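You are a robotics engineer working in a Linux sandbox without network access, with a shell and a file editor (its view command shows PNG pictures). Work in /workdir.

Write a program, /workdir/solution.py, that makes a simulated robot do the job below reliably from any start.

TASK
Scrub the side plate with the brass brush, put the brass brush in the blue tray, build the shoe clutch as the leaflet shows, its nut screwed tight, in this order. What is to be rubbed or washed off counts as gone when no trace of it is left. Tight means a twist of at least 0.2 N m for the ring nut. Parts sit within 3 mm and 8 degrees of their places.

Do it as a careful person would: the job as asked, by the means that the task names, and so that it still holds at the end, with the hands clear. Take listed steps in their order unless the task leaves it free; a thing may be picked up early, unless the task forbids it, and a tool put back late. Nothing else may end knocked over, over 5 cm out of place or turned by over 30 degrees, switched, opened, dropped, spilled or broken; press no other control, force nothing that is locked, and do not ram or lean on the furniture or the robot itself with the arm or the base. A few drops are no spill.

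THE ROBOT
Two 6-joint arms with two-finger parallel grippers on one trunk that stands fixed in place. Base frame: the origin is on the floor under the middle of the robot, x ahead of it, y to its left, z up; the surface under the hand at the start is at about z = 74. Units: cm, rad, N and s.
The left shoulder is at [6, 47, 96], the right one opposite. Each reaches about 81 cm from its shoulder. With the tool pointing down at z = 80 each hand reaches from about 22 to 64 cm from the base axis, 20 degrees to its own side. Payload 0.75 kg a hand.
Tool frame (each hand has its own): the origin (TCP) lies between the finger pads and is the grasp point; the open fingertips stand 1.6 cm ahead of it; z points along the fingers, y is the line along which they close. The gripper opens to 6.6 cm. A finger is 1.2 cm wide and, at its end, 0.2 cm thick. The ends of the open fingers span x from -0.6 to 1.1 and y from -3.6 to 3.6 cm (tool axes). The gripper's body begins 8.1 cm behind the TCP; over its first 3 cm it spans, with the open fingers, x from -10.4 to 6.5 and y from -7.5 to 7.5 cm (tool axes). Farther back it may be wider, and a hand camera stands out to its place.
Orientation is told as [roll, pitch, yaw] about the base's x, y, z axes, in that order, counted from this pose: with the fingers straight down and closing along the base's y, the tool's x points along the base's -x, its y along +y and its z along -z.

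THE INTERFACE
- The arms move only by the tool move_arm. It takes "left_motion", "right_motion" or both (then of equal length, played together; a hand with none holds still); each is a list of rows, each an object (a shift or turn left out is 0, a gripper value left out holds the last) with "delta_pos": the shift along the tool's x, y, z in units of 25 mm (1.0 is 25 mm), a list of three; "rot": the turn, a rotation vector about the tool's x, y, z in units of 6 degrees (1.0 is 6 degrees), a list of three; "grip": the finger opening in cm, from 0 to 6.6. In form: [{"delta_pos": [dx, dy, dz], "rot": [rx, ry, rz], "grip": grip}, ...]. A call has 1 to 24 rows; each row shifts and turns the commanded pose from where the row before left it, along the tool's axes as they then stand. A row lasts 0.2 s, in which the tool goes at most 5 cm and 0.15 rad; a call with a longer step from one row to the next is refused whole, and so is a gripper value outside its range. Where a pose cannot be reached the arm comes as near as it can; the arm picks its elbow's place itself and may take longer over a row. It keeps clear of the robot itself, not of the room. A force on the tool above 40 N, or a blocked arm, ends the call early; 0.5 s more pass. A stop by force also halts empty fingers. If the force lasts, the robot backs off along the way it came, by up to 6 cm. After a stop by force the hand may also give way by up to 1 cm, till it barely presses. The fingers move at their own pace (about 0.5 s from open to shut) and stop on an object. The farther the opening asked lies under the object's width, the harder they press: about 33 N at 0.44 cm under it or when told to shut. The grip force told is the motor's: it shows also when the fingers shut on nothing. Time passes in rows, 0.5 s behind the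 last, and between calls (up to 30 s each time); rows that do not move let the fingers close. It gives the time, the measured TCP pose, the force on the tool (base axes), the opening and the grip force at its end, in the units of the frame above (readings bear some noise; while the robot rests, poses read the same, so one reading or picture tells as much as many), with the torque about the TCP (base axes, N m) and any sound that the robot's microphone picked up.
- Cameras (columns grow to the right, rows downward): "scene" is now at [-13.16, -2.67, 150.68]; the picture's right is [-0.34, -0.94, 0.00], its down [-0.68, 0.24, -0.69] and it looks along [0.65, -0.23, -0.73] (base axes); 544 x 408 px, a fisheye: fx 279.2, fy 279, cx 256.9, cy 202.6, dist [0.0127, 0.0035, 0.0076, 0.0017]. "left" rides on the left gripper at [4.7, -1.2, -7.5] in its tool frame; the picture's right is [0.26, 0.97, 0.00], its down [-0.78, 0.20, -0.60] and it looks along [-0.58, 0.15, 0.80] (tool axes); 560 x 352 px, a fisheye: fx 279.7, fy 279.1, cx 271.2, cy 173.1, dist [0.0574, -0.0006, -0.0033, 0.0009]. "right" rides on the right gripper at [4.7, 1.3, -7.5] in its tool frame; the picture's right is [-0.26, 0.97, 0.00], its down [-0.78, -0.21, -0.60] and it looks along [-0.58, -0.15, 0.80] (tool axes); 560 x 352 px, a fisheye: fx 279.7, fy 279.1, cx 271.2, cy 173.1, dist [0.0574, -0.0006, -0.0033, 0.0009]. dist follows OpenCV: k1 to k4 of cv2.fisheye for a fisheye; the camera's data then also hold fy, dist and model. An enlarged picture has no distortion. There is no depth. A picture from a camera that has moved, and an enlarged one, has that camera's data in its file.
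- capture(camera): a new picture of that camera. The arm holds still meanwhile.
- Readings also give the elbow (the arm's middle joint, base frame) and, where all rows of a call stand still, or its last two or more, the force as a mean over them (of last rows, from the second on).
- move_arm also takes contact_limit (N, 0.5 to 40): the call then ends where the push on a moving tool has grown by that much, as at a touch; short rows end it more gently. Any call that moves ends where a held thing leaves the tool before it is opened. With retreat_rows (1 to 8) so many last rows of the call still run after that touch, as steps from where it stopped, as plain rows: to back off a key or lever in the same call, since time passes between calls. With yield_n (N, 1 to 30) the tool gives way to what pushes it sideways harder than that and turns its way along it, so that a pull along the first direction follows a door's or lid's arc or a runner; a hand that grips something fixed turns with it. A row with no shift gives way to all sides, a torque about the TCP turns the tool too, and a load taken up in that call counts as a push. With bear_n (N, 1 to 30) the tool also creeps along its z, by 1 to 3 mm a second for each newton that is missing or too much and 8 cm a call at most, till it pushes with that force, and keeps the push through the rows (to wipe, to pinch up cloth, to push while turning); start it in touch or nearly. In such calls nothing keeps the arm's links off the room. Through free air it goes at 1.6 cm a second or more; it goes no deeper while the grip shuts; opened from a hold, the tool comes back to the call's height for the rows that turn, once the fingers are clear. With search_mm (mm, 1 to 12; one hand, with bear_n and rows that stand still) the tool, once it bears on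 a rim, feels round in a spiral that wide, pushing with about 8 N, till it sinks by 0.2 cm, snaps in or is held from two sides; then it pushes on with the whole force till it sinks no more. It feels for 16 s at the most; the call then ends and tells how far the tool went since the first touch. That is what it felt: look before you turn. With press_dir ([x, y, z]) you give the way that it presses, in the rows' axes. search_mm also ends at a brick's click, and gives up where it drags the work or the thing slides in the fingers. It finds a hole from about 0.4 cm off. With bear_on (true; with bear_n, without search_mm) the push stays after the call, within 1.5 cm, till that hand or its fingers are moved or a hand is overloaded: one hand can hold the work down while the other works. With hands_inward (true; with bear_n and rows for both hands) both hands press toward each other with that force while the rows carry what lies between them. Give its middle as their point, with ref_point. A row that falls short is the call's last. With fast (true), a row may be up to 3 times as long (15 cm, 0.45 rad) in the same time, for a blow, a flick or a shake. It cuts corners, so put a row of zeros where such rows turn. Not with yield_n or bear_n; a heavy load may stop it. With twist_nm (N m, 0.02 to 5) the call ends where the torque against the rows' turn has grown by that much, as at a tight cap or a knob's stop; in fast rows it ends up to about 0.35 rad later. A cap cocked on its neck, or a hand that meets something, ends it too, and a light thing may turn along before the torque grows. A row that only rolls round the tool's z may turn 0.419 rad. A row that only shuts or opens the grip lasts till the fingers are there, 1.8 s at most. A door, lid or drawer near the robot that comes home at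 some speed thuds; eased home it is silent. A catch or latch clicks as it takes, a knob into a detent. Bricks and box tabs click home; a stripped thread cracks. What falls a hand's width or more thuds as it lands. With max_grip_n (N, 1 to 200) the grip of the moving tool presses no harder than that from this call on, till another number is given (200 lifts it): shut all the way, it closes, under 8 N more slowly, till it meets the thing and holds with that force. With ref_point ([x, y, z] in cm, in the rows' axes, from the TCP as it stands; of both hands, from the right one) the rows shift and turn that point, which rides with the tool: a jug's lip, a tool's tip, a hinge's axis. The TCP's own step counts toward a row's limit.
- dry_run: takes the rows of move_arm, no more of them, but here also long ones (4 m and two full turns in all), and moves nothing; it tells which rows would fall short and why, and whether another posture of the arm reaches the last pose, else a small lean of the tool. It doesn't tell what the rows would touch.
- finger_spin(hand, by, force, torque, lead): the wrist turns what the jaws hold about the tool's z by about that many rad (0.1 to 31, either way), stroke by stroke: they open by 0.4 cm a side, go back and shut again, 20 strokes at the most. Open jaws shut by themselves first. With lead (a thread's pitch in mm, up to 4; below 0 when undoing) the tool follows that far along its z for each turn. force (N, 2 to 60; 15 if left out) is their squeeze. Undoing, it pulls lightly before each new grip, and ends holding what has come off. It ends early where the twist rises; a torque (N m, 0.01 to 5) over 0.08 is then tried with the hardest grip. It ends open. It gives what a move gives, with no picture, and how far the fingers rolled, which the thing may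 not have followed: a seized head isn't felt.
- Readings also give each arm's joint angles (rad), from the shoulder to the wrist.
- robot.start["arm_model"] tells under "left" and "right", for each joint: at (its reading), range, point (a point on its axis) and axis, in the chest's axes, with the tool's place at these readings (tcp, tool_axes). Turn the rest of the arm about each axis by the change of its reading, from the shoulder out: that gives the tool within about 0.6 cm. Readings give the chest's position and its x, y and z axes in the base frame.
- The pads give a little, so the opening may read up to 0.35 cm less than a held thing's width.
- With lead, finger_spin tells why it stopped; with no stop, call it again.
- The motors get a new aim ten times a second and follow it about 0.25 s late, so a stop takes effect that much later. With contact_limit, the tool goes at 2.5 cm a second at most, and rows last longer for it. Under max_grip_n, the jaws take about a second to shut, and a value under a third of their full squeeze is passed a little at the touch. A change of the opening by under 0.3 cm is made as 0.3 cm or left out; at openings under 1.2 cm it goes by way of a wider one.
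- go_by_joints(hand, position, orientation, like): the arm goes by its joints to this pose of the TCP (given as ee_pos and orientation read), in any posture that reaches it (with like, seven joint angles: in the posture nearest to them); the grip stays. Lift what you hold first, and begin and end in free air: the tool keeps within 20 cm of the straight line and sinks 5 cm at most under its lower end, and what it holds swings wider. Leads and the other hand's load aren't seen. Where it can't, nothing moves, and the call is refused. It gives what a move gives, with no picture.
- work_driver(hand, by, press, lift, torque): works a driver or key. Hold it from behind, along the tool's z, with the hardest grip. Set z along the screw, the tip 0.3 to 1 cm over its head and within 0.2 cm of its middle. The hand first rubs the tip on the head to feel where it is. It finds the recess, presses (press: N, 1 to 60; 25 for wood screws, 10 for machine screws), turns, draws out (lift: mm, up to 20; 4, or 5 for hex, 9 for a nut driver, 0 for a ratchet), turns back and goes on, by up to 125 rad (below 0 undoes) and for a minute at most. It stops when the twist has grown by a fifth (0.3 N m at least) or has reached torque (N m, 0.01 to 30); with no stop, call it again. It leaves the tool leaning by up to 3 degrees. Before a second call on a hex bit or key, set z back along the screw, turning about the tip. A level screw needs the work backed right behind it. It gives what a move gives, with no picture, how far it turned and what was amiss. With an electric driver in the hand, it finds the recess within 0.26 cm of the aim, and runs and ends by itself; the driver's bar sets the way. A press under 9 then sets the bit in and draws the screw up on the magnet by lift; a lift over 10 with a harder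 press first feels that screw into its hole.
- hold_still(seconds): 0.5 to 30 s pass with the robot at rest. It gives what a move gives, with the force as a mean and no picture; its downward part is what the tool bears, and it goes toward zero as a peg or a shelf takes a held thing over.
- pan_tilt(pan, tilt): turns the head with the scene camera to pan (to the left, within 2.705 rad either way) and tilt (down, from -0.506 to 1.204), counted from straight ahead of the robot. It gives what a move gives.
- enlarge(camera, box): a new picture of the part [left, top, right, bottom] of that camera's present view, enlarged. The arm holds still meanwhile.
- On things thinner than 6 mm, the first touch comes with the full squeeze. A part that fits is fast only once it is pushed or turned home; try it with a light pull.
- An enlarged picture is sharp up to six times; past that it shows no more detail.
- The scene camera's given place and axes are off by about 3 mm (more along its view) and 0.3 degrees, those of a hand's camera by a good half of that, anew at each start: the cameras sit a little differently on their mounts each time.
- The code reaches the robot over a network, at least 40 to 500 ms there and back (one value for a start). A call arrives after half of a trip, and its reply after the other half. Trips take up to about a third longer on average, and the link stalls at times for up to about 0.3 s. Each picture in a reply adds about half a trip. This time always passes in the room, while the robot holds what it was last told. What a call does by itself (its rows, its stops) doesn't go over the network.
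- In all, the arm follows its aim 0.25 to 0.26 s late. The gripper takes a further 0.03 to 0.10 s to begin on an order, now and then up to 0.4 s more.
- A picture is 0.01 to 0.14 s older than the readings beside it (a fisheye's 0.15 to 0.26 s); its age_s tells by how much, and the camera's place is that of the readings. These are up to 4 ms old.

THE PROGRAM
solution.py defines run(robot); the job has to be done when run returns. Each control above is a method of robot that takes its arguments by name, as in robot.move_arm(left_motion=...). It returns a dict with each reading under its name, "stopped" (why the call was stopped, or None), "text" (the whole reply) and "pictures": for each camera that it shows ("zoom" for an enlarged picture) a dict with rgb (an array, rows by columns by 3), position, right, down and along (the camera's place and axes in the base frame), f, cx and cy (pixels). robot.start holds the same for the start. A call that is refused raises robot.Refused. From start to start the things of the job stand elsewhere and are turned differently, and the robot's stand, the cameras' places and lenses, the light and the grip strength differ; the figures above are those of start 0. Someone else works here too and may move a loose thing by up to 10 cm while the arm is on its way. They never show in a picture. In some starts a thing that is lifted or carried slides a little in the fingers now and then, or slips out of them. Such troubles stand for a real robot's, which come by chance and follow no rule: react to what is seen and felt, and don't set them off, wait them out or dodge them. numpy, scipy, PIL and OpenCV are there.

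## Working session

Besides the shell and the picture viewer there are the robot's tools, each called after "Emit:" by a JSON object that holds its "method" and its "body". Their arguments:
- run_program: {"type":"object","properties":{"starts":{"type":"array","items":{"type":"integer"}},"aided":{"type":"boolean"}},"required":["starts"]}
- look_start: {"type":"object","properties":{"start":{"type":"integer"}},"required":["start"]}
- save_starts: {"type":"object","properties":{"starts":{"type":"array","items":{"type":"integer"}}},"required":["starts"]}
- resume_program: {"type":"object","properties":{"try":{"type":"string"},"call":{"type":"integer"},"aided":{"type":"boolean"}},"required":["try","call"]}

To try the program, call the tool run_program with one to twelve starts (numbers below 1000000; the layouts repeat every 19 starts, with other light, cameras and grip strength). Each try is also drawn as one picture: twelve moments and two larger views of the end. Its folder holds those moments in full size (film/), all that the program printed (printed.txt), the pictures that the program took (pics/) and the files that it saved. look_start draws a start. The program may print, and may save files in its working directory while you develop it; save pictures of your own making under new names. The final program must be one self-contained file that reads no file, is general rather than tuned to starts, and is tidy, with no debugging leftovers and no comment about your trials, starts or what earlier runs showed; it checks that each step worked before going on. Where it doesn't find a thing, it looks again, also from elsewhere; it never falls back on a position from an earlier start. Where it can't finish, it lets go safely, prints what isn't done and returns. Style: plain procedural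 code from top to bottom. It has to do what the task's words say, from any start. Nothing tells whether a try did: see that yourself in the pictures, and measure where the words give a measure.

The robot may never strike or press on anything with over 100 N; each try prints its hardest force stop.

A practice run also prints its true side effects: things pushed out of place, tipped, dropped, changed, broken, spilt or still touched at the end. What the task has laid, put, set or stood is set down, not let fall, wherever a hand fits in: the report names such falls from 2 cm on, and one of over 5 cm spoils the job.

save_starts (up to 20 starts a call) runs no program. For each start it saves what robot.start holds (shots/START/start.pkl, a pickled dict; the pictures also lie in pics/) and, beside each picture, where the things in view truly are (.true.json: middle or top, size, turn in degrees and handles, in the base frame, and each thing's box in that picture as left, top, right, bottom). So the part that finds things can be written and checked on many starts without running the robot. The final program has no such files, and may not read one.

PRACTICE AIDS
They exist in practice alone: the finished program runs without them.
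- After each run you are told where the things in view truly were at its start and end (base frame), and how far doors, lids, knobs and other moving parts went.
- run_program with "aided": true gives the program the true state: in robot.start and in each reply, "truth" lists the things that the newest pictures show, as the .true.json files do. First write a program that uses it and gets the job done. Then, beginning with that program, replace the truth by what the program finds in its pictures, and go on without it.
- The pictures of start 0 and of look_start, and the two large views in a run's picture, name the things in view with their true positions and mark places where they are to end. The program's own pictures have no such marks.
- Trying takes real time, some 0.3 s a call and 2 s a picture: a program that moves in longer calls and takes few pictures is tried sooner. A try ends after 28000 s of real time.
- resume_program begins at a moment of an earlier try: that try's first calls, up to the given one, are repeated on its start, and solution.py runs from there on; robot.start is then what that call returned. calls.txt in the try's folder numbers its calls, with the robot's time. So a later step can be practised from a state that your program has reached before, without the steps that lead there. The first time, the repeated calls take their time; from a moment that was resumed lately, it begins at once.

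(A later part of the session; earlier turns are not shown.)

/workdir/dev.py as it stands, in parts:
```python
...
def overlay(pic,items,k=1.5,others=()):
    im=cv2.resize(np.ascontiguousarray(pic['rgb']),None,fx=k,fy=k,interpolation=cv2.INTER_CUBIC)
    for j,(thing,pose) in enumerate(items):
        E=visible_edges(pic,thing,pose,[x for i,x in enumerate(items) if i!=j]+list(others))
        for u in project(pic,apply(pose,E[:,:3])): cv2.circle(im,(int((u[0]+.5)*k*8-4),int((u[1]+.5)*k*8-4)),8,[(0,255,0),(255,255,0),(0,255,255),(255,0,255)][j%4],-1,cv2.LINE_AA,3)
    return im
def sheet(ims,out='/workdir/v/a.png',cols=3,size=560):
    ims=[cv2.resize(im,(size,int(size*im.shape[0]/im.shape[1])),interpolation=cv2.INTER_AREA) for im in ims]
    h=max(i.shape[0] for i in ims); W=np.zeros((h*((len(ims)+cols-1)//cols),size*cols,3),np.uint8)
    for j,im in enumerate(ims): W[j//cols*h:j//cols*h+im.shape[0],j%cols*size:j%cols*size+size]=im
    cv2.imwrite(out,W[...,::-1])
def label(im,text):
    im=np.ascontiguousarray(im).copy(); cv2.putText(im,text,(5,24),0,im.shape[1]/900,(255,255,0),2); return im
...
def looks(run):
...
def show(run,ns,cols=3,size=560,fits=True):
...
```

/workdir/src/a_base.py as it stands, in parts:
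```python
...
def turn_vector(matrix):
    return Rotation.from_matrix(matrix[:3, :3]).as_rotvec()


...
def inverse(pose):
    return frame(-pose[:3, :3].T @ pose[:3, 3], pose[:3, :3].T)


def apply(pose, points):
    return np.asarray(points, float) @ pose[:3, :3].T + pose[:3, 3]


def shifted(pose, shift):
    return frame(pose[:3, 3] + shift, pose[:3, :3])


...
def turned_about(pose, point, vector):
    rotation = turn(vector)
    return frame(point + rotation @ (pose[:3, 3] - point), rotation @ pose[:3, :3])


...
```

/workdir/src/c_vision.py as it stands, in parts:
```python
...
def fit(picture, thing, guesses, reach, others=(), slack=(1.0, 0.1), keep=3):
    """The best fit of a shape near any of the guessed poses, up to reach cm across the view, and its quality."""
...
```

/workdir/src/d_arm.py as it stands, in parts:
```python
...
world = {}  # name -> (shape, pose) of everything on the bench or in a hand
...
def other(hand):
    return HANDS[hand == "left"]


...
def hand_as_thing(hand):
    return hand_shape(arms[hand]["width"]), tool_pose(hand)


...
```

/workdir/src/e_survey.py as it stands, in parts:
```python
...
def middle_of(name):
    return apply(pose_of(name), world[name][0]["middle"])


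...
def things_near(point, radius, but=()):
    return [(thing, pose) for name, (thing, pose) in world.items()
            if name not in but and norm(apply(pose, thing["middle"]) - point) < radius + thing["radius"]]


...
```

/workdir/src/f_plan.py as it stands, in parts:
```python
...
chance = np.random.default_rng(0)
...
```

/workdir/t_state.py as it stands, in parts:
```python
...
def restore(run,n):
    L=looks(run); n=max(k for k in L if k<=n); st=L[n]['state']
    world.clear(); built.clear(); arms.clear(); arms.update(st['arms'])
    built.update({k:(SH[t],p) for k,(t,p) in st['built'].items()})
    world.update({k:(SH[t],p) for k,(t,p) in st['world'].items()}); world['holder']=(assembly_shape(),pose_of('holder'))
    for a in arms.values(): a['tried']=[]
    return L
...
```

```bash
cd /workdir && cat > t_first.py <<'E'
from t_state import *
import re,os
cases=[]
for d in sorted(glob.glob('runs/01[0-9]_*')):
    if not os.path.exists(d+'/looks.pkl'): continue
    for n,nm in re.findall(r"\[(\d+) \d+\] FAILED STEP \w+ Failed\('the ([\w ]+) is not where it was seen",open(d+'/log.txt').read()): cases.append((d[5:],int(n),nm))
print(len(cases))
ims=[]
for run,n,nm in cases:
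    L=restore(run,n); r=L[max(k for k in L if k<=n)]; h=r['camera']; pic=r['pic']
    if nm not in world or h=='scene': continue
    thing,pose=world[nm]; middle=middle_of(nm)
    others = things_near(middle, thing["radius"], but=[nm, "board", "surroundings"]) + [hand_as_thing(other(h))]
    t=time.time()
    guesses=[shifted(turned_about(pose, middle, chance.normal(0, 0.08, 3)), chance.normal(0, 1.5, 3)) for _ in range(80)]
    p,q=fit(pic,thing,guesses,2.5,others,(1.0,0.1),10)
    print(run,n,nm,'was',[round(x[2],2) for x in r['fits']],f'now {q:.2f}',apply(p,thing['middle'])-middle,np.degrees(turn_vector(p@inverse(pose))).round(1),f'{time.time()-t:.1f}s')
    ims.append(label(overlay(pic,[(thing,p)]),f"{run[4:]} {n} {q:.2f}"))
sheet(ims[:24],cols=6,size=300)
E
timeout 550 python3 t_first.py
```

```text
46
010_start1 560 plate was [0.65] now 0.64 [-0.09  0.11 -0.34] [-0.9 -0.1  1.2] 1.0s
010_start11 126 tray was [0.64, 0.27, 0.33] now 0.62 [-0.91 -1.57 -1.44] [ 1.  -5.6 13.5] 0.7s
010_start14 367 holder was [0.2, 0.44, 0.35, 0.35] now 0.43 [-0.02 -0.02 -0.05] [0.3 0.4 0.7] 2.5s
010_start16 250 shoe 2 was [0.12, 0.13] now 0.23 [-5.87  4.75  1.34] [10.8 -1.5  9.8] 0.5s
010_start17 435 plate was [0.35, 0.42] now 0.89 [ 2.79 -0.32 -0.63] [-1.4 -3.7 -3.5] 0.9s
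010_start2 195 brush was [0.22, 0.3, 0.52] now 0.23 [ 1.55  1.16 -0.95] [-2.5 -4.2 -9.2] 0.7s
010_start2 234 brush was [0.41, 0.38, 0.13] now 0.16 [-3.75  1.33 -3.1 ] [-0.9 -2.6 -7.2] 0.9s
010_start2 269 brush was [0.25, 0.37, 0.42] now 0.45 [ 1.23  0.66 -3.31] [0.5 2.  2.4] 0.8s
010_start2 341 brush was [0.26, 0.36, 0.29] now 0.42 [-2.25  0.78 -2.72] [  4.2 -11.8   9.5] 0.7s
010_start2 376 brush was [0.31, 0.24, 0.19] now 0.20 [-0.07  2.4  -2.31] [ 1.8  1.3 -9.9] 0.7s
010_start2 411 brush was [0.24, 0.3, 0.14] now 0.42 [ 1.73  0.04 -2.71] [ 4.2  2.9 -3.7] 0.7s
010_start2 443 brush was [0.24, 0.2, 0.33] now 0.14 [-3.95 -0.07  2.39] [-0.3 -5.  -7.5] 1.2s
010_start2 480 brush was [0.27, 0.31, 0.13] now 0.31 [-2.22  2.3  -1.85] [ 3.9 -1.3  2.6] 0.7s
010_start2 513 brush was [0.3, 0.37, 0.17] now 0.18 [-1.4  -3.58 -0.34] [ 6.2  2.7 -3.1] 0.8s
010_start4 186 shoe 2 was [0.03, 0.09] now 0.29 [ 1.02  5.17 -0.06] [ 2.2  5.5 -2. ] 0.6s
010_start4 215 shoe 2 was [0.23, 0.44] now 0.75 [ 3.21 -0.74  0.99] [ 2.8 -2.8  1.2] 0.6s
010_start6 290 shoe 3 was [0.28, 0.54] now 0.81 [ 2.36 -0.02  4.29] [ 4.7 -1.1  3.6] 0.5s
011_start20 78 holder was [0.74, 0.39, 0.39] now 0.38 [-0.1  -0.51  0.59] [-1.7 -0.2 -0.7] 1.5s
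011_start20 115 holder was [0.73, 0.29, 0.29] now 0.24 [ 0.43 -7.13 -0.45] [12.4 -6.3 -1.4] 1.9s
011_start20 153 holder was [0.68, 0.41, 0.41] now 0.41 [-0.1  -0.47  0.22] [-1.3  0.   0. ] 1.6s
011_start23 189 nut was [0.25, 0.41] now 0.52 [-2.55 -4.26  4.2 ] [-0.2 -2.5 -3.3] 0.5s
011_start24 212 nut was [0.13, 0.23] now 0.43 [-0.07 -1.29  2.96] [ 3.4 21.1  8.8] 0.6s
011_start33 97 holder was [0.68, 0.41, 0.41] now 0.41 [-0.67  0.7   0.08] [-0.2 -0.6  2.3] 1.0s
011_start33 131 holder was [0.7, 0.17, 0.18] now 0.21 [-0.65  0.61  3.46] [-1.1 -5.5  2.1] 1.3s
011_start34 89 plate was [0.15, 0.15] now 0.68 [ 0.75 -5.52  0.3 ] [-0.1  1.   0.6] 1.0s
011_start34 161 holder was [0.64, 0.4, 0.41] now 0.41 [ 0.64  1.33 -0.52] [1.2 1.5 0.9] 1.1s
011_start34 215 drum was [0.37, 0.43] now 0.86 [ 2.03 -0.49  0.04] [-1.8 -4.6 -5.1] 0.5s
011_start36 156 drum was [0.39, 0.4] now 0.67 [ 0.42  0.54 -0.02] [-0.1  0.9 -4.4] 0.4s
011_start36 217 drum was [0.32, 0.34] now 0.37 [ 0.11  2.61 -0.11] [-0.5 -3.6  3.4] 0.5s
014_start38 243 shoe 3 was [0.41, 0.3] now 0.80 [2.72 0.33 1.73] [-0.2  2.1 -1.8] 0.5s
014_start39 205 shoe 3 was [0.11, 0.06] now 0.23 [-1.09  3.26 -1.19] [10.1  4.6 13.2] 0.5s
014_start44 173 shoe 1 was [0.11, 0.23] now 0.68 [-4.6   1.34  0.24] [3.1 0.8 2.9] 0.5s
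014_start49 264 holder was [0.77, 0.31, 0.34] now 0.29 [-0.92 -0.88  1.39] [  2.    0.4 -15.2] 2.4s
014_start49 290 holder was [0.85, 0.25, 0.28] now 0.29 [-0.05 -0.46  0.42] [ 5.7 -4.9 -4.5] 3.1s
014_start49 381 holder was [0.79, 0.23, 0.22] now 0.22 [-0.61  0.82  2.14] [-4.1 -9.3 -0.6] 3.2s
014_start52 187 shoe 1 was [0.23, 0.13] now 0.27 [ 2.05 -1.35 -3.07] [-0.3 10.   2.4] 0.5s
014_start53 53 plate was [np.float64(0.68), 0.24, 0.25] now 0.62 [-2.17  1.39 -1.49] [-0.5 -1.6  0.6] 0.7s
014_start53 105 plate was [np.float64(0.83), 0.15, 0.29] now 0.52 [ 1.76  1.15 -0.06] [0.5 1.5 1.5] 0.7s
014_start53 446 brush was [np.float64(0.41), np.float64(0.24)] now 0.75 [-0.85  0.42  0.54] [-7.2 -4.5 -1.5] 1.0s
014_start53 589 drum was [0.27, 0.4] now 0.72 [-2.75  2.7  -0.16] [-2.1 -0.5  1.7] 0.5s
014_start53 598 drum was [0.25, 0.41] now 0.72 [-2.65  2.8  -0.02] [-2.  -0.8  0.1] 0.5s
014_start53 607 drum was [0.26, 0.4] now 0.69 [-2.73  2.74 -0.11] [-2.1 -0.7 -1.8] 0.5s
014_start53 616 drum was [0.23, 0.25] now 0.38 [3.25 0.45 2.95] [-1.9 -7.2 -8.2] 0.5s
014_start53 625 drum was [0.27, 0.37] now 0.45 [-3.63  2.05  0.13] [-4.5  0.2 -1. ] 0.5s
014_start53 653 drum was [0.27, 0.32] now 0.36 [0.61 3.13 1.18] [-4.6 -4.7  2.8] 0.4s
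014_start53 662 drum was [0.39, 0.39] now 0.61 [-2.88  2.45 -0.54] [-1.2 -0.8 -0.6] 0.5s
```

```bash
cd /workdir && cat > t.py <<'E'
from dev import *
L=looks('014_start49')
print([n for n in L if 295<n<327 and L[n]['camera']!='scene'])
show('014_start49',[264,290,381]+[n for n in L if 310<n<327 and L[n]['camera']!='scene'][:3],cols=3,size=560)
for n in (264,290,381): print([(t['name'][:10],t.get('centre'),t.get('yaw'),t.get('tilt')) for t in L[n]['truth'] if 'shoe' in t['name'] or 'drive' in t['name']])
E
python3 t.py; awk -F'[][ ]' '($2>=300 && $2<=324)' runs/014_start49/log.txt | grep -E "plan_move |fit |FAILED STEP|take|hand [lr]|approach" | cut -c1-170 | head -40
```

```text
[306, 308, 310, 312, 314, 317, 319, 321, 323, 325]
[('clutch sho', [53.7, -5.0, 79.2], -120.0, 0), ('clutch sho', [50.5, -0.8, 79.2], 120.0, 0), ('clutch sho', [55.7, -0.1, 79.2], 0.0, 0), ('drive plat', [53.3, -2.0, 80.1], -90.0, 0), ('shoe clutc', [47.8, -2.0, 75.4], -90.0, 0), ('shoe clutc', [78.4, -4.6, 87.3], -83.0, 0)]
[('clutch sho', [53.7, -5.0, 79.2], -120.0, 0), ('clutch sho', [50.5, -0.8, 79.2], 120.0, 0), ('clutch sho', [55.7, -0.1, 79.2], 0.0, 0), ('drive plat', [53.3, -2.0, 80.1], -90.0, 0), ('shoe clutc', [47.8, -2.0, 75.4], -90.0, 0), ('shoe clutc', [78.4, -4.6, 87.3], -83.0, 0)]
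[('clutch sho', [53.7, -5.0, 79.2], -120.0, 0), ('clutch sho', [50.5, -0.8, 79.2], 119.0, 0), ('clutch sho', [55.7, -0.1, 79.2], 0.0, 0), ('drive plat', [53.3, -2.0, 80.1], -90.0, 0), ('shoe clutc', [47.8, -2.0, 75.4], -90.0, 0), ('shoe clutc', [78.4, -4.6, 87.3], -83.0, 0)]
[304 505] plan_move plate 0.5
[304 505]    -> plan_move left merit 0.87 p27>p28 to [53.33 -1.47 86.  ] yaw 0 goal True cpu0.9
[304 505] take left plate
[306 514]     fit plate q0.75 d [-0.92 -0.08 -0.25] r [ 2.8 -2.   0.1] 3
[306 514]     hand l off [0.   0.   0.95] twist [0. 0. 0.] band [ 5. 36. 12.  5.  7.  8.]
[308 516]     fit plate q0.75 d [ 0.11 -0.34  0.2 ] r [-0.1 -0.1 -0.1] 1
[308 516]     hand l off [0.   0.   0.75] twist [0. 0. 0.] band [ 5. 33. 13.  5.  7.  9.]
[310 518]     fit plate q0.73 d [-0.08 -0.23  0.12] r [-0.3 -0.   0.4] 1
[310 518]     hand l off [0.   0.   0.63] twist [0. 0. 0.] band [ 5. 33. 13.  5.  7.  9.]
[312 520]     fit plate q0.75 d [ 0.03  0.1  -0.05] r [ 0.3  0.1 -0.5] 1
[312 520]     hand l off [0.   0.   0.67] twist [0. 0. 0.] band [ 5. 33. 13.  5.  7.  9.]
[314 522]     fit plate q0.74 d [ 0.03 -0.13  0.  ] r [-0.2 -0.1 -0.9] 1
[314 522]     hand l off [0.   0.   0.67] twist [0. 0. 0.] band [ 5. 33. 13.  5.  7.  9.]
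[317 525]     fit plate q0.69 d [-0.    0.07  0.06] r [-0.4 -0.3 -0.5] 1
[317 525]    -> take w 2.89 of 3.1 in hand d [-0.11  0.08 -0.12] r [-0.4 -0.3 -0.5] cpu0.6
[317 525] approach_holder left
[319 531]     fit plate q0.68 d [ 0.   -0.    0.02] r [-0.  -0.8 -0.9] 1
[319 531]     fit holder q0.31 d [ 0.43 -1.35  0.04] r [ 2.9  0.7 -2.8] 3
[319 531]     fit holder q0.59 d [ 0.27 -1.07  0.91] r [10.4 -4.9 -5.4] 21
[319 531]     hand l off [0.31 1.26 0.05] twist [-4.4  4.7  5.6] band [ 5. 32. 13.  6.  7. 10.]
[321 534]     fit plate q0.70 d [-0.  0.  0.] r [ 0.4 -0.3  0.8] 1
[321 534]     fit holder q0.72 d [-0.03  0.04  0.14] r [0.1 0.1 0.9] 1
[321 534]     hand l off [ 0.3   1.27 -0.09] twist [-4.4  4.6  4.7] band [ 5. 32. 13.  6.  7. 10.]
[323 537]     fit plate q0.71 d [-0.  0. -0.] r [ 0.2 -0.1  0.3] 1
[323 537]     fit holder q0.73 d [ 0.02 -0.01  0.01] r [0.1 0.1 0.1] 1
[323 537]     hand l off [ 0.26  1.3  -0.1 ] twist [-4.5  4.5  4.6] band [ 5. 32. 17.  6. 12. 11.]
[323 537]     misfit z10.60 [-0.02 -0.03 -0.17] [ 0.    0.02 -0.15] [-0.05  0.02 -0.17] r [ 0.1  0.1 -0.5]
```

View /workdir/v/a.png

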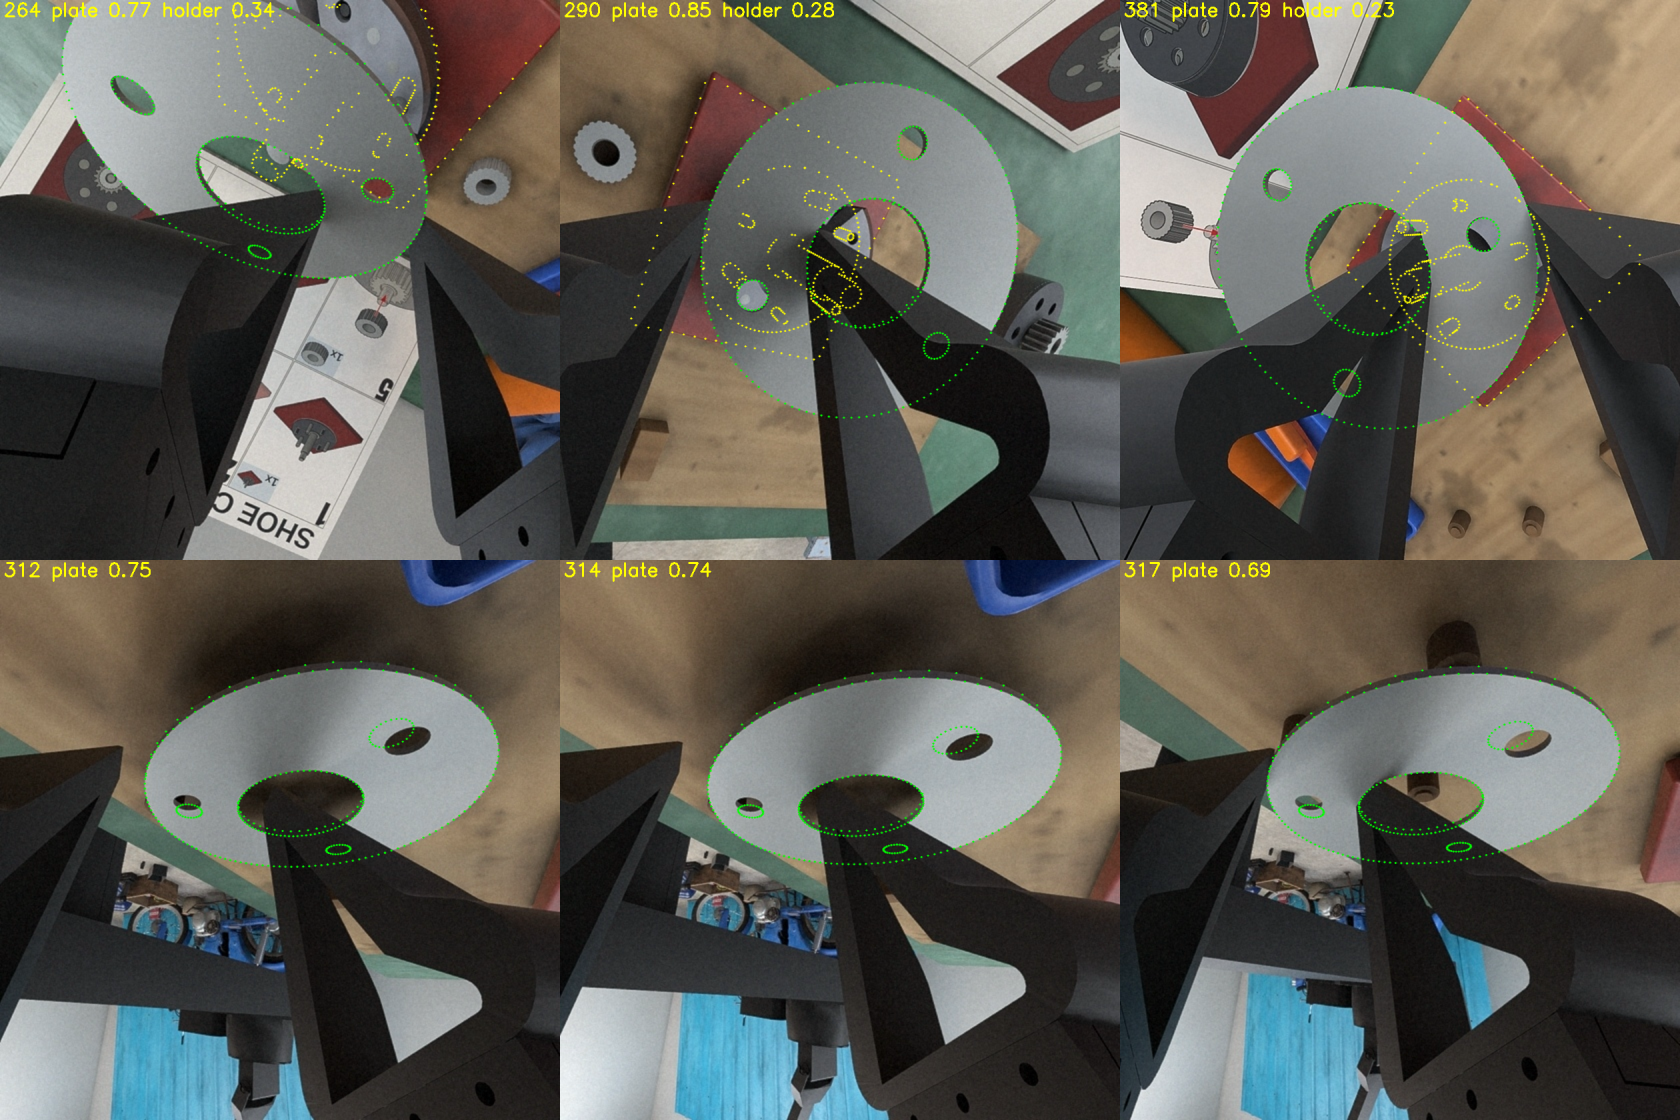

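```bash
cd /workdir && cat > t.py <<'E'
import glob,re,os
for d in sorted(glob.glob('runs/01[0-4]_*')):
    if not os.path.exists(d+'/log.txt'): continue
    log=open(d+'/log.txt').read()
    for m in re.finditer(r'\] fit_plate\n(.*?)\] (OK fit_next_part|FAILED STEP[^\n]*)',log,re.S):
        b=m.group(1); p=re.findall(r'plan_move (\w+ merit \S+ \S+)',b); q={}
        for n,x in re.findall(r'\[(\d+) \d+\]     fit holder q(\S+)',b): q[n]=max(q.get(n,0),float(x))
        print(d[5:],p[-1:] ,list(q.values())[:7],len(q),m.group(2)[:2],m.group(2)[32:70])
E
python3 t.py | cut -c1-200
```

```text
010_start1 ['left merit 1.03 p41>p42'] [] 0 FA ('the plate has slipped out of the lef
010_start1 ['left merit 1.03 p30>p42'] [] 0 FA ('the plate is not clear to see in the
010_start1 ['left merit 1.03 p44>p42'] [] 0 FA ('the plate is not clear to see in the
010_start1 ['left merit 0.33 p40>p40'] [] 0 FA ('the plate has slipped out of the lef
010_start1 ['right merit 0.66 p35>p35'] [] 0 FA ('the fingers do not get around the pl
010_start1 ['right merit 0.69 p35>p35'] [] 0 FA ('the fingers do not get around the pl
010_start1 ['left merit 0.72 p35>p35'] [] 0 FA ('the plate has slipped out of the lef
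010_start1 ['left merit 1.03 p42>p42'] [] 0 FA ('the fingers do not get around the pl
010_start1 ['left merit 1.03 p50>p42'] [] 0 FA ('the fingers do not get around the pl
010_start1 ['left merit 1.00 p41>p42'] [] 0 FA ('the fingers do not get around the pl
010_start1 ['left merit 1.00 p50>p42'] [] 0 FA ('the fingers do not get around the pl
010_start1 ['right merit 0.87 p58>p48'] [] 0 FA ('the fingers do not get around the pl
010_start1 ['right merit 0.85 p57>p48'] [] 0 FA ('the fingers do not get around the pl
010_start1 ['right merit 0.82 p57>p48'] [] 0 FA ('the fingers do not get around the pl
010_start1 ['right merit 0.81 p57>p48'] [] 0 FA ('the plate is not where it was seen')
010_start1 ['left merit 0.80 p44>p35'] [] 0 FA ('the fingers do not get around the pl
010_start11 ['left merit 0.76 p35>p35'] [] 0 FA ('the plate has slipped out of the lef
010_start11 ['left merit 0.83 p35>p35'] [0.48] 1 FA ('the plate has slipped out of the lef
010_start11 ['left merit 0.72 p35>p35'] [] 0 FA ('the plate has slipped out of the lef
010_start11 ['left merit 0.73 p36>p35'] [0.67, 0.7, 0.69, 0.54, 0.59, 0.65, 0.53] 18 OK 
010_start13 ['left merit 1.03 p41>p42'] [] 0 FA ('the plate has slipped out of the lef
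010_start13 ['left merit 0.81 p35>p35'] [] 0 FA ('the plate lies so in the hand that i
010_start13 ['left merit 0.87 p42>p48'] [] 0 FA ('the plate has slipped out of the lef
010_start14 ['left merit 1.00 p42>p42'] [] 0 FA ('the plate has slipped out of the lef
010_start14 ['left merit 1.02 p56>p42'] [] 0 FA ('the fingers do not get around the pl
010_start14 ['left merit 0.47 p26>p27'] [0.48, 0.62, 0.61, 0.57, 0.57, 0.61, 0.59] 22 FA ('the holder is not where it was seen'
010_start16 ['left merit 0.91 p35>p35'] [] 0 FA ('the plate has slipped out of the lef
010_start16 ['left merit 0.71 p36>p35'] [] 0 FA ('the plate has slipped out of the lef
010_start16 ['left merit 0.72 p35>p35'] [] 0 FA ('the plate has slipped out of the lef
010_start16 ['left merit 1.00 p41>p42'] [] 0 FA ('the plate has slipped out of the lef
010_start16 ['left merit 1.03 p41>p42'] [] 0 FA ('the fingers do not get around the pl
010_start16 ['left merit 1.00 p41>p42'] [] 0 FA ('the fingers do not get around the pl
010_start16 ['left merit 0.77 p41>p42'] [] 0 FA ('the plate is not clear to see in the
010_start16 ['left merit 0.73 p34>p35'] [] 0 FA ('the fingers do not get around the pl
010_start16 ['left merit 0.73 p34>p35'] [] 0 FA ('the fingers do not get around the pl
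010_start16 ['left merit 0.65 p34>p35'] [] 0 FA ('the fingers do not get around the pl
010_start16 ['left merit 0.64 p27>p27'] [] 0 FA ('the fingers do not get around the pl
010_start16 ['left merit 0.64 p28>p27'] [] 0 FA ('the fingers do not get around the pl
010_start16 ['left merit 0.62 p28>p27'] [] 0 FA ('the fingers do not get around the pl
010_start17 ['left merit 0.61 p49>p48'] [] 0 FA ('the plate has slipped out of the lef
010_start17 ['left merit 0.61 p48>p48'] [] 0 FA ('the plate has slipped out of the lef
010_start17 ['left merit 0.61 p39>p48'] [] 0 FA ('the plate has slipped out of the lef
010_start17 ['left merit 0.61 p43>p48'] [] 0 FA ('the plate has slipped out of the lef
010_start17 ['left merit 0.61 p44>p48'] [] 0 FA ('the fingers do not get around the pl
010_start17 ['left merit 0.58 p44>p48'] [] 0 FA ('the fingers do not get around the pl
010_start17 ['left merit 0.51 p47>p48'] [] 0 FA ('the plate has slipped out of the lef
010_start17 ['left merit 0.42 p54>p42'] [] 0 FA ('the plate has slipped out of the lef
010_start17 ['right merit 0.78 p52>p55'] [] 0 FA ('the plate is not where it was seen')
010_start17 ['right merit 0.61 p45>p48'] [] 0 FA ('the fingers do not get around the pl
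010_start17 ['left merit 0.38 p54>p42'] [0.56, 0.75, 0.73, 0.57, 0.57, 0.59, 0.57] 7 FA ('the plate is not clear to see in the
010_start17 ['left merit -0.98 p27>p27'] [] 0 FA ('no hand can take the plate where it 
010_start17 ['left merit -1.13 p36>p35'] [] 0 FA ('no hand can take the plate where it 
010_start17 ['left merit -1.12 p36>p35'] [] 0 FA ('no hand can take the plate where it 
010_start17 ['left merit -1.12 p36>p35'] [] 0 FA ('no hand can take the plate where it 
010_start17 ['left merit -0.98 p27>p27'] [] 0 FA ('no hand can take the plate where it 
010_start3 ['left merit 1.03 p41>p42'] [] 0 FA ('the plate has slipped out of the lef
010_start3 ['left merit 1.03 p33>p42'] [] 0 FA ('the plate is not clear to see in the
010_start3 ['left merit 1.03 p35>p42'] [] 0 FA ('the plate has slipped out of the lef
010_start3 ['left merit 1.03 p33>p42'] [] 0 FA ('the plate has slipped out of the lef
010_start3 ['left merit 1.00 p36>p42'] [] 0 FA ('the plate is not clear to see in the
010_start3 ['left merit 1.03 p45>p42'] [] 0 FA ('the plate has slipped out of the lef
010_start3 ['left merit 1.00 p42>p42'] [] 0 FA ('the plate has slipped out of the lef
010_start3 ['left merit 0.77 p42>p42'] [] 0 FA ('the plate has slipped out of the lef
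010_start3 ['left merit 0.59 p39>p35'] [] 0 FA ('the plate is not clear to see in the
010_start3 ['left merit 0.39 p13>p0'] [] 0 FA ('the plate has slipped out of the lef
010_start3 ['left merit 0.72 p35>p35'] [] 0 FA ('the plate is not clear to see in the
010_start3 ['left merit 0.78 p48>p48'] [] 0 FA ('the fingers do not get around the pl
010_start3 ['left merit 0.74 p35>p35'] [] 0 FA ('the fingers do not get around the pl
010_start3 ['left merit 0.71 p35>p35'] [] 0 FA ('the fingers do not get around the pl
010_start4 ['left merit 0.91 p35>p35'] [] 0 FA ('the plate is not clear to see in the
010_start4 ['left merit 1.03 p27>p42'] [0.65, 0.73, 0.73, 0.73, 0.57, 0.5, 0.55] 12 OK 
010_start6 ['right merit 0.77 p49>p48'] [] 0 FA ('the plate has slipped out of the rig
010_start6 ['right merit 0.71 p35>p35'] [0.57, 0.67, 0.65, 0.5, 0.55, 0.56, 0.52] 13 FA ('the plate is not clear to see in the
010_start6 ['right merit 1.01 p50>p48'] [] 0 FA ('the plate has slipped out of the rig
010_start6 ['right merit 0.74 p35>p48'] [] 0 FA ('the plate has slipped out of the rig
010_start6 ['right merit 0.49 p29>p42'] [] 0 FA ('the plate is not clear to see in the
010_start6 ['right merit 0.65 p48>p48'] [] 0 FA ('the plate has slipped out of the rig
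010_start6 ['right merit 0.67 p47>p48'] [] 0 FA ('the plate has slipped out of the rig
010_start6 ['right merit 0.69 p37>p48'] [] 0 FA ('the plate has slipped out of the rig
010_start6 ['right merit 0.77 p51>p48'] [] 0 FA ('the plate has slipped out of the rig
010_start6 ['right merit 0.09 p21>p24'] [] 0 FA ('the plate has slipped out of the rig
010_start6 ['right merit 0.15 p33>p24'] [] 0 FA ('the plate has slipped out of the rig
010_start6 ['right merit 0.54 p42>p42'] [] 0 FA ('the plate has slipped out of the rig
010_start6 ['right merit 0.75 p49>p48'] [] 0 FA ('the plate has slipped out of the rig
010_start7 ['right merit 0.79 p36>p35'] [0.63, 0.72, 0.71, 0.54, 0.56, 0.54, 0.53] 16 OK 
010_start8 ['left merit 1.03 p42>p42'] [] 0 FA ('the plate has slipped out of the lef
010_start8 ['left merit 0.91 p36>p35'] [] 0 FA ('the plate has slipped out of the lef
010_start8 ['left merit 0.72 p35>p35'] [] 0 FA ('the plate is not clear to see in the
010_start8 ['left merit 0.91 p22>p35'] [] 0 FA ('the plate has slipped out of the lef
010_start8 ['left merit 0.97 p52>p42'] [] 0 FA ('the plate has slipped out of the lef
010_start8 ['left merit 0.91 p28>p35'] [] 0 FA ('the plate has slipped out of the lef
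010_start8 ['left merit 0.91 p29>p35'] [] 0 FA ('the plate is not clear to see in the
010_start8 ['left merit 0.91 p23>p35'] [] 0 FA ('the plate lies so in the hand that i
010_start8 ['left merit 0.91 p34>p35'] [] 0 FA ('the fingers do not get around the pl
010_start8 ['left merit 0.77 p34>p35'] [] 0 FA ('the fingers do not get around the pl
010_start8 ['left merit 0.73 p35>p35'] [] 0 FA ('the fingers do not get around the pl
010_start8 ['left merit 0.73 p35>p35'] [] 0 FA ('the fingers do not get around the pl
010_start8 ['left merit 0.72 p35>p35'] [] 0 FA ('the fingers do not get around the pl
010_start8 ['left merit 0.64 p26>p27'] [] 0 FA ('the fingers do not get around the pl
010_start8 ['left merit 0.64 p26>p27'] [] 0 FA ('the fingers do not get around the pl
010_start8 ['left merit 0.60 p54>p55'] [] 0 FA ('the fingers do not get around the pl
011_start19 ['right merit 0.69 p60>p60'] [0.63, 0.69, 0.7, 0.61, 0.66, 0.66, 0.66] 13 FA ht arm did not get through: stopped in
011_start20 ['left merit 1.01 p26>p28'] [0.39] 1 FA lder is not where it was seen')
011_start20 ['left merit 0.96 p29f>p28f'] [0.29] 1 FA lder is not where it was seen')
011_start20 ['left merit 0.80 p28>p28'] [0.41] 1 FA lder is not where it was seen')
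011_start22 ['right merit -0.08 p60>p60'] [0.61, 0.61, 0.63, 0.56, 0.55, 0.58, 0.53] 11 FA ht arm did not get through: stopped in
011_start23 ['left merit 1.35 p34>p33'] [0.45, 0.56, 0.56, 0.55, 0.53, 0.54, 0.57] 15 FA is not where it was seen')
011_start24 ['left merit 0.92 p13>p12'] [] 0 FA ngers shut to 0.0 cm on the plate')
011_start24 ['left merit 0.92 p10>p12'] [] 0 FA ngers shut to 0.0 cm on the plate')
011_start24 ['left merit 0.91 p22>p24'] [] 0 FA ate has slipped out of the left hand')
011_start25 ['left merit 0.59 p33>p33'] [] 0 FA ate has slipped out of the left hand')
011_start25 ['left merit 0.41 p52>p54'] [0.45, 0.56, 0.55, 0.56, 0.59, 0.61, 0.61] 98 FA  fingers shut to 0.0 cm on the nut')
011_start26 ['left merit 0.95 p53>p54'] [0.58, 0.66, 0.66, 0.6, 0.59, 0.61, 0.57] 67 FA  holder is not where it was seen')
011_start30 ['left merit 0.53 p24>p24'] [] 0 FA ate has slipped out of the left hand')
011_start33 ['right merit 0.99 p26>p28'] [0.41] 1 FA lder is not where it was seen')
011_start33 ['right merit 0.89 p27f>p28f'] [0.18] 1 FA lder is not where it was seen')
011_start33 ['left merit 1.26 p31f>p60'] [0.58, 0.51, 0.59, 0.56, 0.56, 0.54, 0.55] 14 FA  arm did not get through: out of reach
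011_start34 ['left merit 0.92 p2>p0'] [] 0 FA ate is not where it was seen')
011_start34 ['left merit 0.75 p12>p12'] [] 0 FA ngers shut to 0.0 cm on the plate')
011_start34 ['left merit 1.39 p28>p28'] [0.41] 1 FA lder is not where it was seen')
011_start36 ['left merit 0.03 p39>p37'] [0.77, 0.83] 2 FA ate lies so in the hand that its place
011_start36 ['right merit 0.78 p60>p60'] [0.46, 0.61, 0.6, 0.55, 0.6, 0.57, 0.57] 11 FA m is not where it was seen')
011_start37 ['right merit 0.35 p60>p60'] [0.42, 0.54, 0.54, 0.53, 0.52, 0.48, 0.5] 20 FA ht arm did not get through: stopped in
014_start38 ['left merit 1.39 p28>p28'] [0.46, 0.57, 0.55, 0.48, 0.55, 0.51, 0.51] 9 OK 
014_start39 ['left merit 1.01 p29>p28'] [0.43, 0.53, 0.51, 0.42, 0.46, 0.46, 0.46] 12 OK 
014_start40 ['left merit 1.39 p29>p28'] [0.44, 0.61, 0.6, 0.51, 0.51, 0.52, 0.49] 11 OK 
014_start41 ['left merit 1.39 p28>p28'] [0.54, 0.67, 0.67, 0.49, 0.48, 0.5, 0.56] 11 OK 
014_start43 ['left merit 1.39 p28>p28'] [0.4, 0.51, 0.49, 0.41, 0.51, 0.49, 0.48] 9 OK 
014_start49 ['left merit 1.10 p29>p28'] [0.34] 1 FA ('the holder is not where it was seen'
014_start49 ['left merit 1.02 p28f>p28f'] [0.28] 1 FA ('the holder is not where it was seen'
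014_start49 ['left merit 0.87 p27>p28'] [0.59, 0.72, 0.73, 0.57, 0.58, 0.57, 0.57] 11 FA ('the plate lies so in the hand that i
014_start49 ['right merit 1.04 p29>p28'] [] 0 FA ('the plate has slipped out of the rig
014_start49 ['right merit 0.93 p29f>p28f'] [0.23] 1 FA ('the holder is not where it was seen'
014_start49 ['right merit 0.86 p29>p28'] [0.63, 0.74, 0.7, 0.56, 0.62, 0.58, 0.66] 8 OK 
014_start52 ['left merit 0.89 p29>p28'] [0.47, 0.57, 0.6, 0.51, 0.52, 0.5, 0.55] 8 OK 
014_start53 ['left merit 1.39 p27>p28'] [0.42, 0.47, 0.5, 0.45, 0.5, 0.47, 0.49] 12 OK 
014_start55 ['left merit 0.07 p0>p0'] [] 0 FA ('the plate was set down and taken aga
014_start55 ['left merit 0.06 p0>p0'] [] 0 FA ('the plate was set down and taken aga
014_start55 ['left merit 0.06 p0>p0'] [] 0 FA ('the plate was set down and taken aga
014_start55 ['left merit 0.06 p0>p0'] [] 0 FA ('the plate was set down and taken aga
014_start55 ['left merit 0.06 p12>p12'] [] 0 FA ('the plate was set down and taken aga
014_start55 ['left merit 0.05 p24>p24'] [] 0 FA ('the plate was set down and taken aga
014_start55 ['left merit 0.05 p24>p24'] [] 0 FA ('the plate was set down and taken aga
014_start55 ['left merit 0.04 p40>p40'] [] 0 FA ('the plate was set down and taken aga
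014_start55 ['left merit 0.05 p24>p24'] [] 0 FA ('the plate was set down and taken aga
014_start55 ['left merit 0.04 p12f>p12f'] [] 0 FA ('the fingers shut to 0.0 cm on the pl
014_start55 ['left merit 0.04 p12f>p12f'] [] 0 FA ('the plate was set down and taken aga
014_start55 ['left merit 0.04 p47>p47'] [] 0 FA ('the left arm did not get through: st
014_start55 ['left merit 0.04 p24f>p24f'] [] 0 FA ('the plate was set down and taken aga
014_start55 ['left merit -0.02 p37>p37'] [0.8] 1 FA ('the plate lies so in the hand that i
014_start55 ['left merit 0.04 p24f>p24f'] [] 0 FA ('the plate was set down and taken aga
014_start55 ['left merit 0.04 p24f>p24f'] [] 0 FA ('the plate was set down and taken aga
014_start56 ['left merit 0.97 p28>p28'] [0.41, 0.6, 0.57, 0.51, 0.51, 0.49, 0.55] 8 OK 
```

```bash
cd /workdir && grep -hE "  ! " runs/01[0-4]_*/log.txt | sed -E 's/^\[[0-9 ]+\] +! //; s/[0-9.]+/#/g' | cut -c1-200 | sort | uniq -c | sort -rn | head -20; cat t_trunk.py
```

```text
    206 move_arm None hardest press of base, trunk or arm so far: # N
     63 move_arm None left hand out of reach, approached as far as the arm can: row # (row #: the arm would meet the robot's body; short by # cm and # rad)
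     53 move_arm stopped in row # (right hand): the force on the tool passed its limit at # N (the readings are from after the stop); the commanded pose is now the measured one 
     51 move_arm stopped in row # (left hand): the force on the tool passed its limit at # N (the readings are from after the stop); the commanded pose is now the measured one 
     47 move_arm stopped in row # (left hand): the held thing left the tool; the commanded pose is now the measured one 
     36 move_arm stopped in row # (right hand): the held thing left the tool; the commanded pose is now the measured one 
     20 move_arm None right hand out of reach, approached as far as the arm can: row # (row #: the arm would meet the robot's body; short by # cm and # rad)
      8 move_arm None right hand out of reach, approached as far as the arm can: row # (row #: joint # at its end (# is at the shoulder); short by # cm and # rad)
      5 move_arm None right hand out of reach, approached as far as the arm can: row # (row #: the arm would meet the other arm; short by # cm and # rad)
      4 move_arm None left hand out of reach, approached as far as the arm can: row # (row #: the arm can't take that pose from this posture; short by # cm and # rad)
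      2 move_arm stopped in row # (right hand): the torque grew by the amount asked; the commanded pose is now the measured one 
      2 move_arm stopped in row # (right hand): the arm was blocked (hand on the other arm); the commanded pose is now the measured one 
      1 move_arm stopped in row # (right hand): the held thing left the tool; the commanded pose is now the measured one heard: thud
      1 move_arm stopped in row # (left hand): the force on the tool passed its limit at # N (the readings are from after the stop) (hand on the other arm); the commanded pose is now the measured one 
      1 move_arm stopped in row # (left hand): the arm was blocked (hand on the robot's body); the commanded pose is now the measured one the left wrist leant on something, up to # N | hardest press of base, 
      1 move_arm None the left wrist leant on something, up to # N | hardest press of base, trunk or arm so far: # N
      1 move_arm None the left wrist leant on something, up to # N
      1 move_arm None left hand out of reach, approached as far as the arm can: row # (row #: joint # at its end (# is at the shoulder); short by # cm and # rad)
      1 move_arm None heard: thud
from dev import *
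import re
for run in "010_start13 010_start16 010_start2 010_start3 010_start7 011_start33 014_start41 014_start52".split():
    L=looks(run); seen=0
    for line in open(f'runs/{run}/log.txt'):
        if "meet the robot" in line:
            n=int(re.match(r'\[(\d+)',line).group(1)); h='left' if 'left hand' in line else 'right'
            if n+1 in L:
                a=L[n+1]['state']['arms'][h]; T=a['read']; P=apply(T,BODY); W=backed_off(T,20)[:3,3]
                print(run,n,h,'tcp',T[:3,3],'wrist',W,'q',joints_for(h,T),' minx by z<:',[(z,round(P[P[:,2]<z][:,0].min(),1)) for z in (86,88,90,92,95) if (P[:,2]<z).any()])
            elif seen<2: seen+=1; print(run,n,h,line[60:200].strip())
```

```bash
cd /workdir && awk -F'[][ ]' '($2>=205 && $2<=228) || ($2>=392 && $2<=398)|| ($2>=455 && $2<=465)' runs/014_start52/log.txt | grep -vE "fit (shoe|holder)|hand [lr] off" | cut -c1-260 | head -60
```

```text
[205 347]    -> take w 2.56 of 2.6 in hand d [ 0.02  0.02 -0.01] r [-2.2  1.  -4.3] cpu0.4
[205 347] approach_holder right
[207 356]   move r 33 to [50.49 -1.16 89.19] by [10.19 21.7   9.41] err [-0.04 -0.2  -0.17] dq -1* -1* 5 -5 4* -4 F [1. 2. 4.] w2.54 e0.86 s7 tz0.12 g32.2 
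[209 358]   move r 3 to [49.98 -1.11 84.41] by [-0.49  0.14 -4.33] err [ 0.01 -0.06 -0.2 ] dq -0 -0 8 -0 -10 8* F [-3. -3.  2.] w2.52 e0.88 s7 tz0.02 g31.8 
[210 358] slip_over right 5.6 0.7
[211 361]   move r 5 to [49.98 -1.09 83.5 ] by [-0.01 -0.04 -0.76] err [-0.07  0.04  0.09] dq 3 -3 1 -10 0 1* F [-4. -3.  2.] w2.52 e0.88 s7 tz-0.02 g31.6 
[212 361]     misfit z6.00 [-0.04  0.03  0.1 ] [-0.01  0.02  0.1 ] r [-0.3 -0.4  0.5]
[212 361] sink right
[213 363]   move r 4 to [49.94 -1.07 82.38] by [ 0.    0.   -1.22] err [ 0.05 -0.01 -0.02] dq -2 4 -9 2 9 -1 F [-6. -6.  3.] w2.52 e0.88 s7 tz0.02 g31.8 
[214 363]     misfit z4.90 [-0.01  0.01  0.02] [ 0.01  0.   -0.02] r [ 0.2 -0.8  0.3]
[214 363] sink right
[215 365]   move r 3 to [49.98 -1.08 81.36] by [ 0.   -0.   -1.03] err [0.04 0.02 0.98] dq -1 -15 -4 -3 17 9 F [-15. -16.  16.] w2.52 e0.88 s7 tz-0.37 g31.8 
[216 365]     misfit z3.90 [0.   0.04 0.99] [0.02 0.03 0.95] r [ 0.4 -0.5  0.2]
[217 367]   ! move_arm stopped in row 5 (right hand): the force on the tool passed its limit at 40 N (the readings are from after the stop); the commanded pose is now the measured one 
[217 367]   move r 4 to [49.99 -1.08 81.11] by [ 0.01 -0.01 -1.26] err [-0.04  0.05  1.31] dq -1 -20 -7* 2 27 9* F [-7. -5.  2.] w2.52 e0.86 s7 tz-0.82 g32.0 STOP
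[218 367]     misfit z3.90 [-0.02  0.02  0.98] [-0.07  0.04  0.99] r [-0.   0.2 -0.7]
[218 367] sink right
[219 369]   move r 3 to [49.95 -1.05 81.43] by [ 0.   -0.   -0.97] err [0.03 0.03 0.95] dq 0 -15 -5* -6 16 7* F [-9. -8. 14.] w2.52 e0.86 s7 tz-0.51 g32.5 
[220 369]     misfit z3.90 [-0.    0.02  0.99] [-0.05  0.04  0.99] r [-0.1 -0.4 -0.7]
[221 372]   ! move_arm stopped in row 5 (right hand): the force on the tool passed its limit at 40 N (the readings are from after the stop); the commanded pose is now the measured one 
[221 372]   move r 4 to [50.01 -1.1  81.12] by [ 0.05 -0.05 -1.28] err [0.08 0.17 1.35] dq 1* -21 -5* -6 13 10 F [-6. -6.  1.] w2.52 e0.86 s7 tz-1.11 g32.0 STOP
[222 372]     misfit z3.90 [-0.03  0.02  0.99] [-0.02  0.01  0.98] r [ 0.1 -0.5  0.2]
[222 372] sink right
[223 374]   move r 3 to [49.96 -1.09 81.39] by [ 0.   -0.   -1.01] err [ 0.03 -0.01  0.93] dq 0 -15 -4* -8 17 8 F [-10. -10.  14.] w2.52 e0.86 s7 tz-0.83 g31.4 
[224 374]     misfit z3.90 [-0.02  0.02  1.  ] [-0.02  0.02  0.97] r [-0.1 -1.   0. ]
[225 376]   ! move_arm stopped in row 5 (right hand): the force on the tool passed its limit at 40 N (the readings are from after the stop); the commanded pose is now the measured one 
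[225 376]   move r 4 to [50.01 -1.11 81.13] by [ 0.06 -0.02 -1.27] err [-0.03  0.08  1.36] dq 4 -25 1* -20 13 23 F [-1.  1.  2.] w2.52 e0.85 s7 tz-1.12 g31.4 STOP
[226 376]     misfit z3.90 [-0.01  0.02  1.  ] [-0.03  0.03  0.98] r [-0.1 -0.9 -0.3]
[226 376] fit_shoe FAILED the shoe 1 does not go on its second pin
[226 376] FAILED STEP fit_next_part Failed('the shoe 1 does not go on its second pin')
[226 376] free_hand left
[226 376] free_hand right
[227 378]   move r 5 to [49.96 -1.07 84.39] by [0.   0.   1.99] err [-0.18 -0.27 -1.43] dq -3 19* 7 9* -6* -11* F [  9.   9. -15.] w2.52 e0.84 s7 tz-0.14 g32.1 
[227 378] set_aside right
[227 378] put_down right
[228 381]   move r 4 to [42.19 -1.75 80.03] by [-7.58 -0.4  -2.93] err [0.09 0.62 1.53] dq 7* -24 -3* -3* -5* -6* F [15. 14. -8.] w2.52 e1.15 s2 tz0.17 g32.3 
[395 613]    -> survey {'board': ([48.0, -1.7, 75.2], 0), 'holder': ([53.7, -1.9, 79.2], 0), 'tray': ([53.6, 20.3, 76.1], 0), 'brush': ([54.6, 20.4, 77.1], 6), 'nut': ([30.7, 13.7, 75.4], 91)} cpu0.8
[395 613] ===== fit_next_part
[395 613] fit_nut
[395 613] plan_move nut 2.5
[395 613]    -> plan_move left merit 1.26 p33f>p60 to [53.66 -1.92 84.4 ] yaw 81 goal True cpu4.7
[395 613] take left nut
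[397 626]   ! move_arm None left hand out of reach, approached as far as the arm can: row 10 (row 10: the arm would meet the robot's body; short by 1.4 cm and 0.087 rad)
[397 626]   move l 24 to [27.21 12.98 79.94] by [ -0.64 -30.66 -18.51] err [2.13 2.39 1.18] dq 75* -39* 16* -29* 31* -104 F [-4.  8.  4.] w4.30 e1.78 s-14 tz0.16 g0.1 STOP
[397 626] take FAILED the left arm did not get through: out of reach
[397 626] fit_nut FAILED the left arm did not get through: out of reach
[397 626] FAILED STEP fit_next_part Failed('the left arm did not get through: out of reach')
[397 626] free_hand left
[397 626] let_go left 0.8
[455 725]   move r 6 to [53.41 -2.9  87.78] by [0.   0.   2.92] err [-0.11 -0.09 -0.11] dq -2 -1* 5 6 3 -9 F [ 1.  1. -9.] w2.68 e0.86 s8 tz-0.19 g31.7 
[456 725]     fit nut q0.59 d [0.02 0.01 0.02] r [0.2 0.2 0.4] 1
[456 725]     fit nut q0.60 d [0.02 0.01 0.02] r [0.  0.3 0.5] 27
[456 725]    -> take w 2.68 of 2.81 in hand d [ 0.21  0.01 -0.03] r [0.2 0.2 0.4] cpu1.5
[456 725] put_down right
[458 736]   move r 38 to [ 35.86 -11.47  80.11] by [-17.44  -8.48  -7.57] err [ 0.43 -0.11 -0.19] dq -1* 6* -16* -17 -1* 12* F [4. 2. 4.] w2.68 e0.97 s-2 tz0.10 g32.3 
[459 736]     fit nut q0.64 d [-0.14  0.01  0.18] r [-0.5 -3.  -0.8] 1
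[460 737]   move r 1 to [ 36.01 -11.55  78.88] by [-0.28  0.03 -1.04] err [-0.08  0.19  0.23] dq 4* -5* -0 0 0 -4 F [16. 11. -8.] w2.68 e1.01 s-3 tz0.08 g32.1 
[461 739]   move r 4 to [ 36.01 -11.55  77.18] by [ 0.08 -0.19 -1.93] err [0.09 0.06 0.36] dq -1* -4* -4* 3 8 4 F [-13. -12.  13.] w2.68 e0.99 s-3 tz0.04 g32.5 
[461 739] let_go right
[463 742]   move r 3 to [ 38.57 -12.49  80.06] by [ 2.41 -0.97  2.84] err [-0.02 -0.07  0.02] dq -2 -2* 6 3 -2* 3* F [-1. -1. -6.] w4.08 e0.90 s-1 tz-0.20 g0.0 
```

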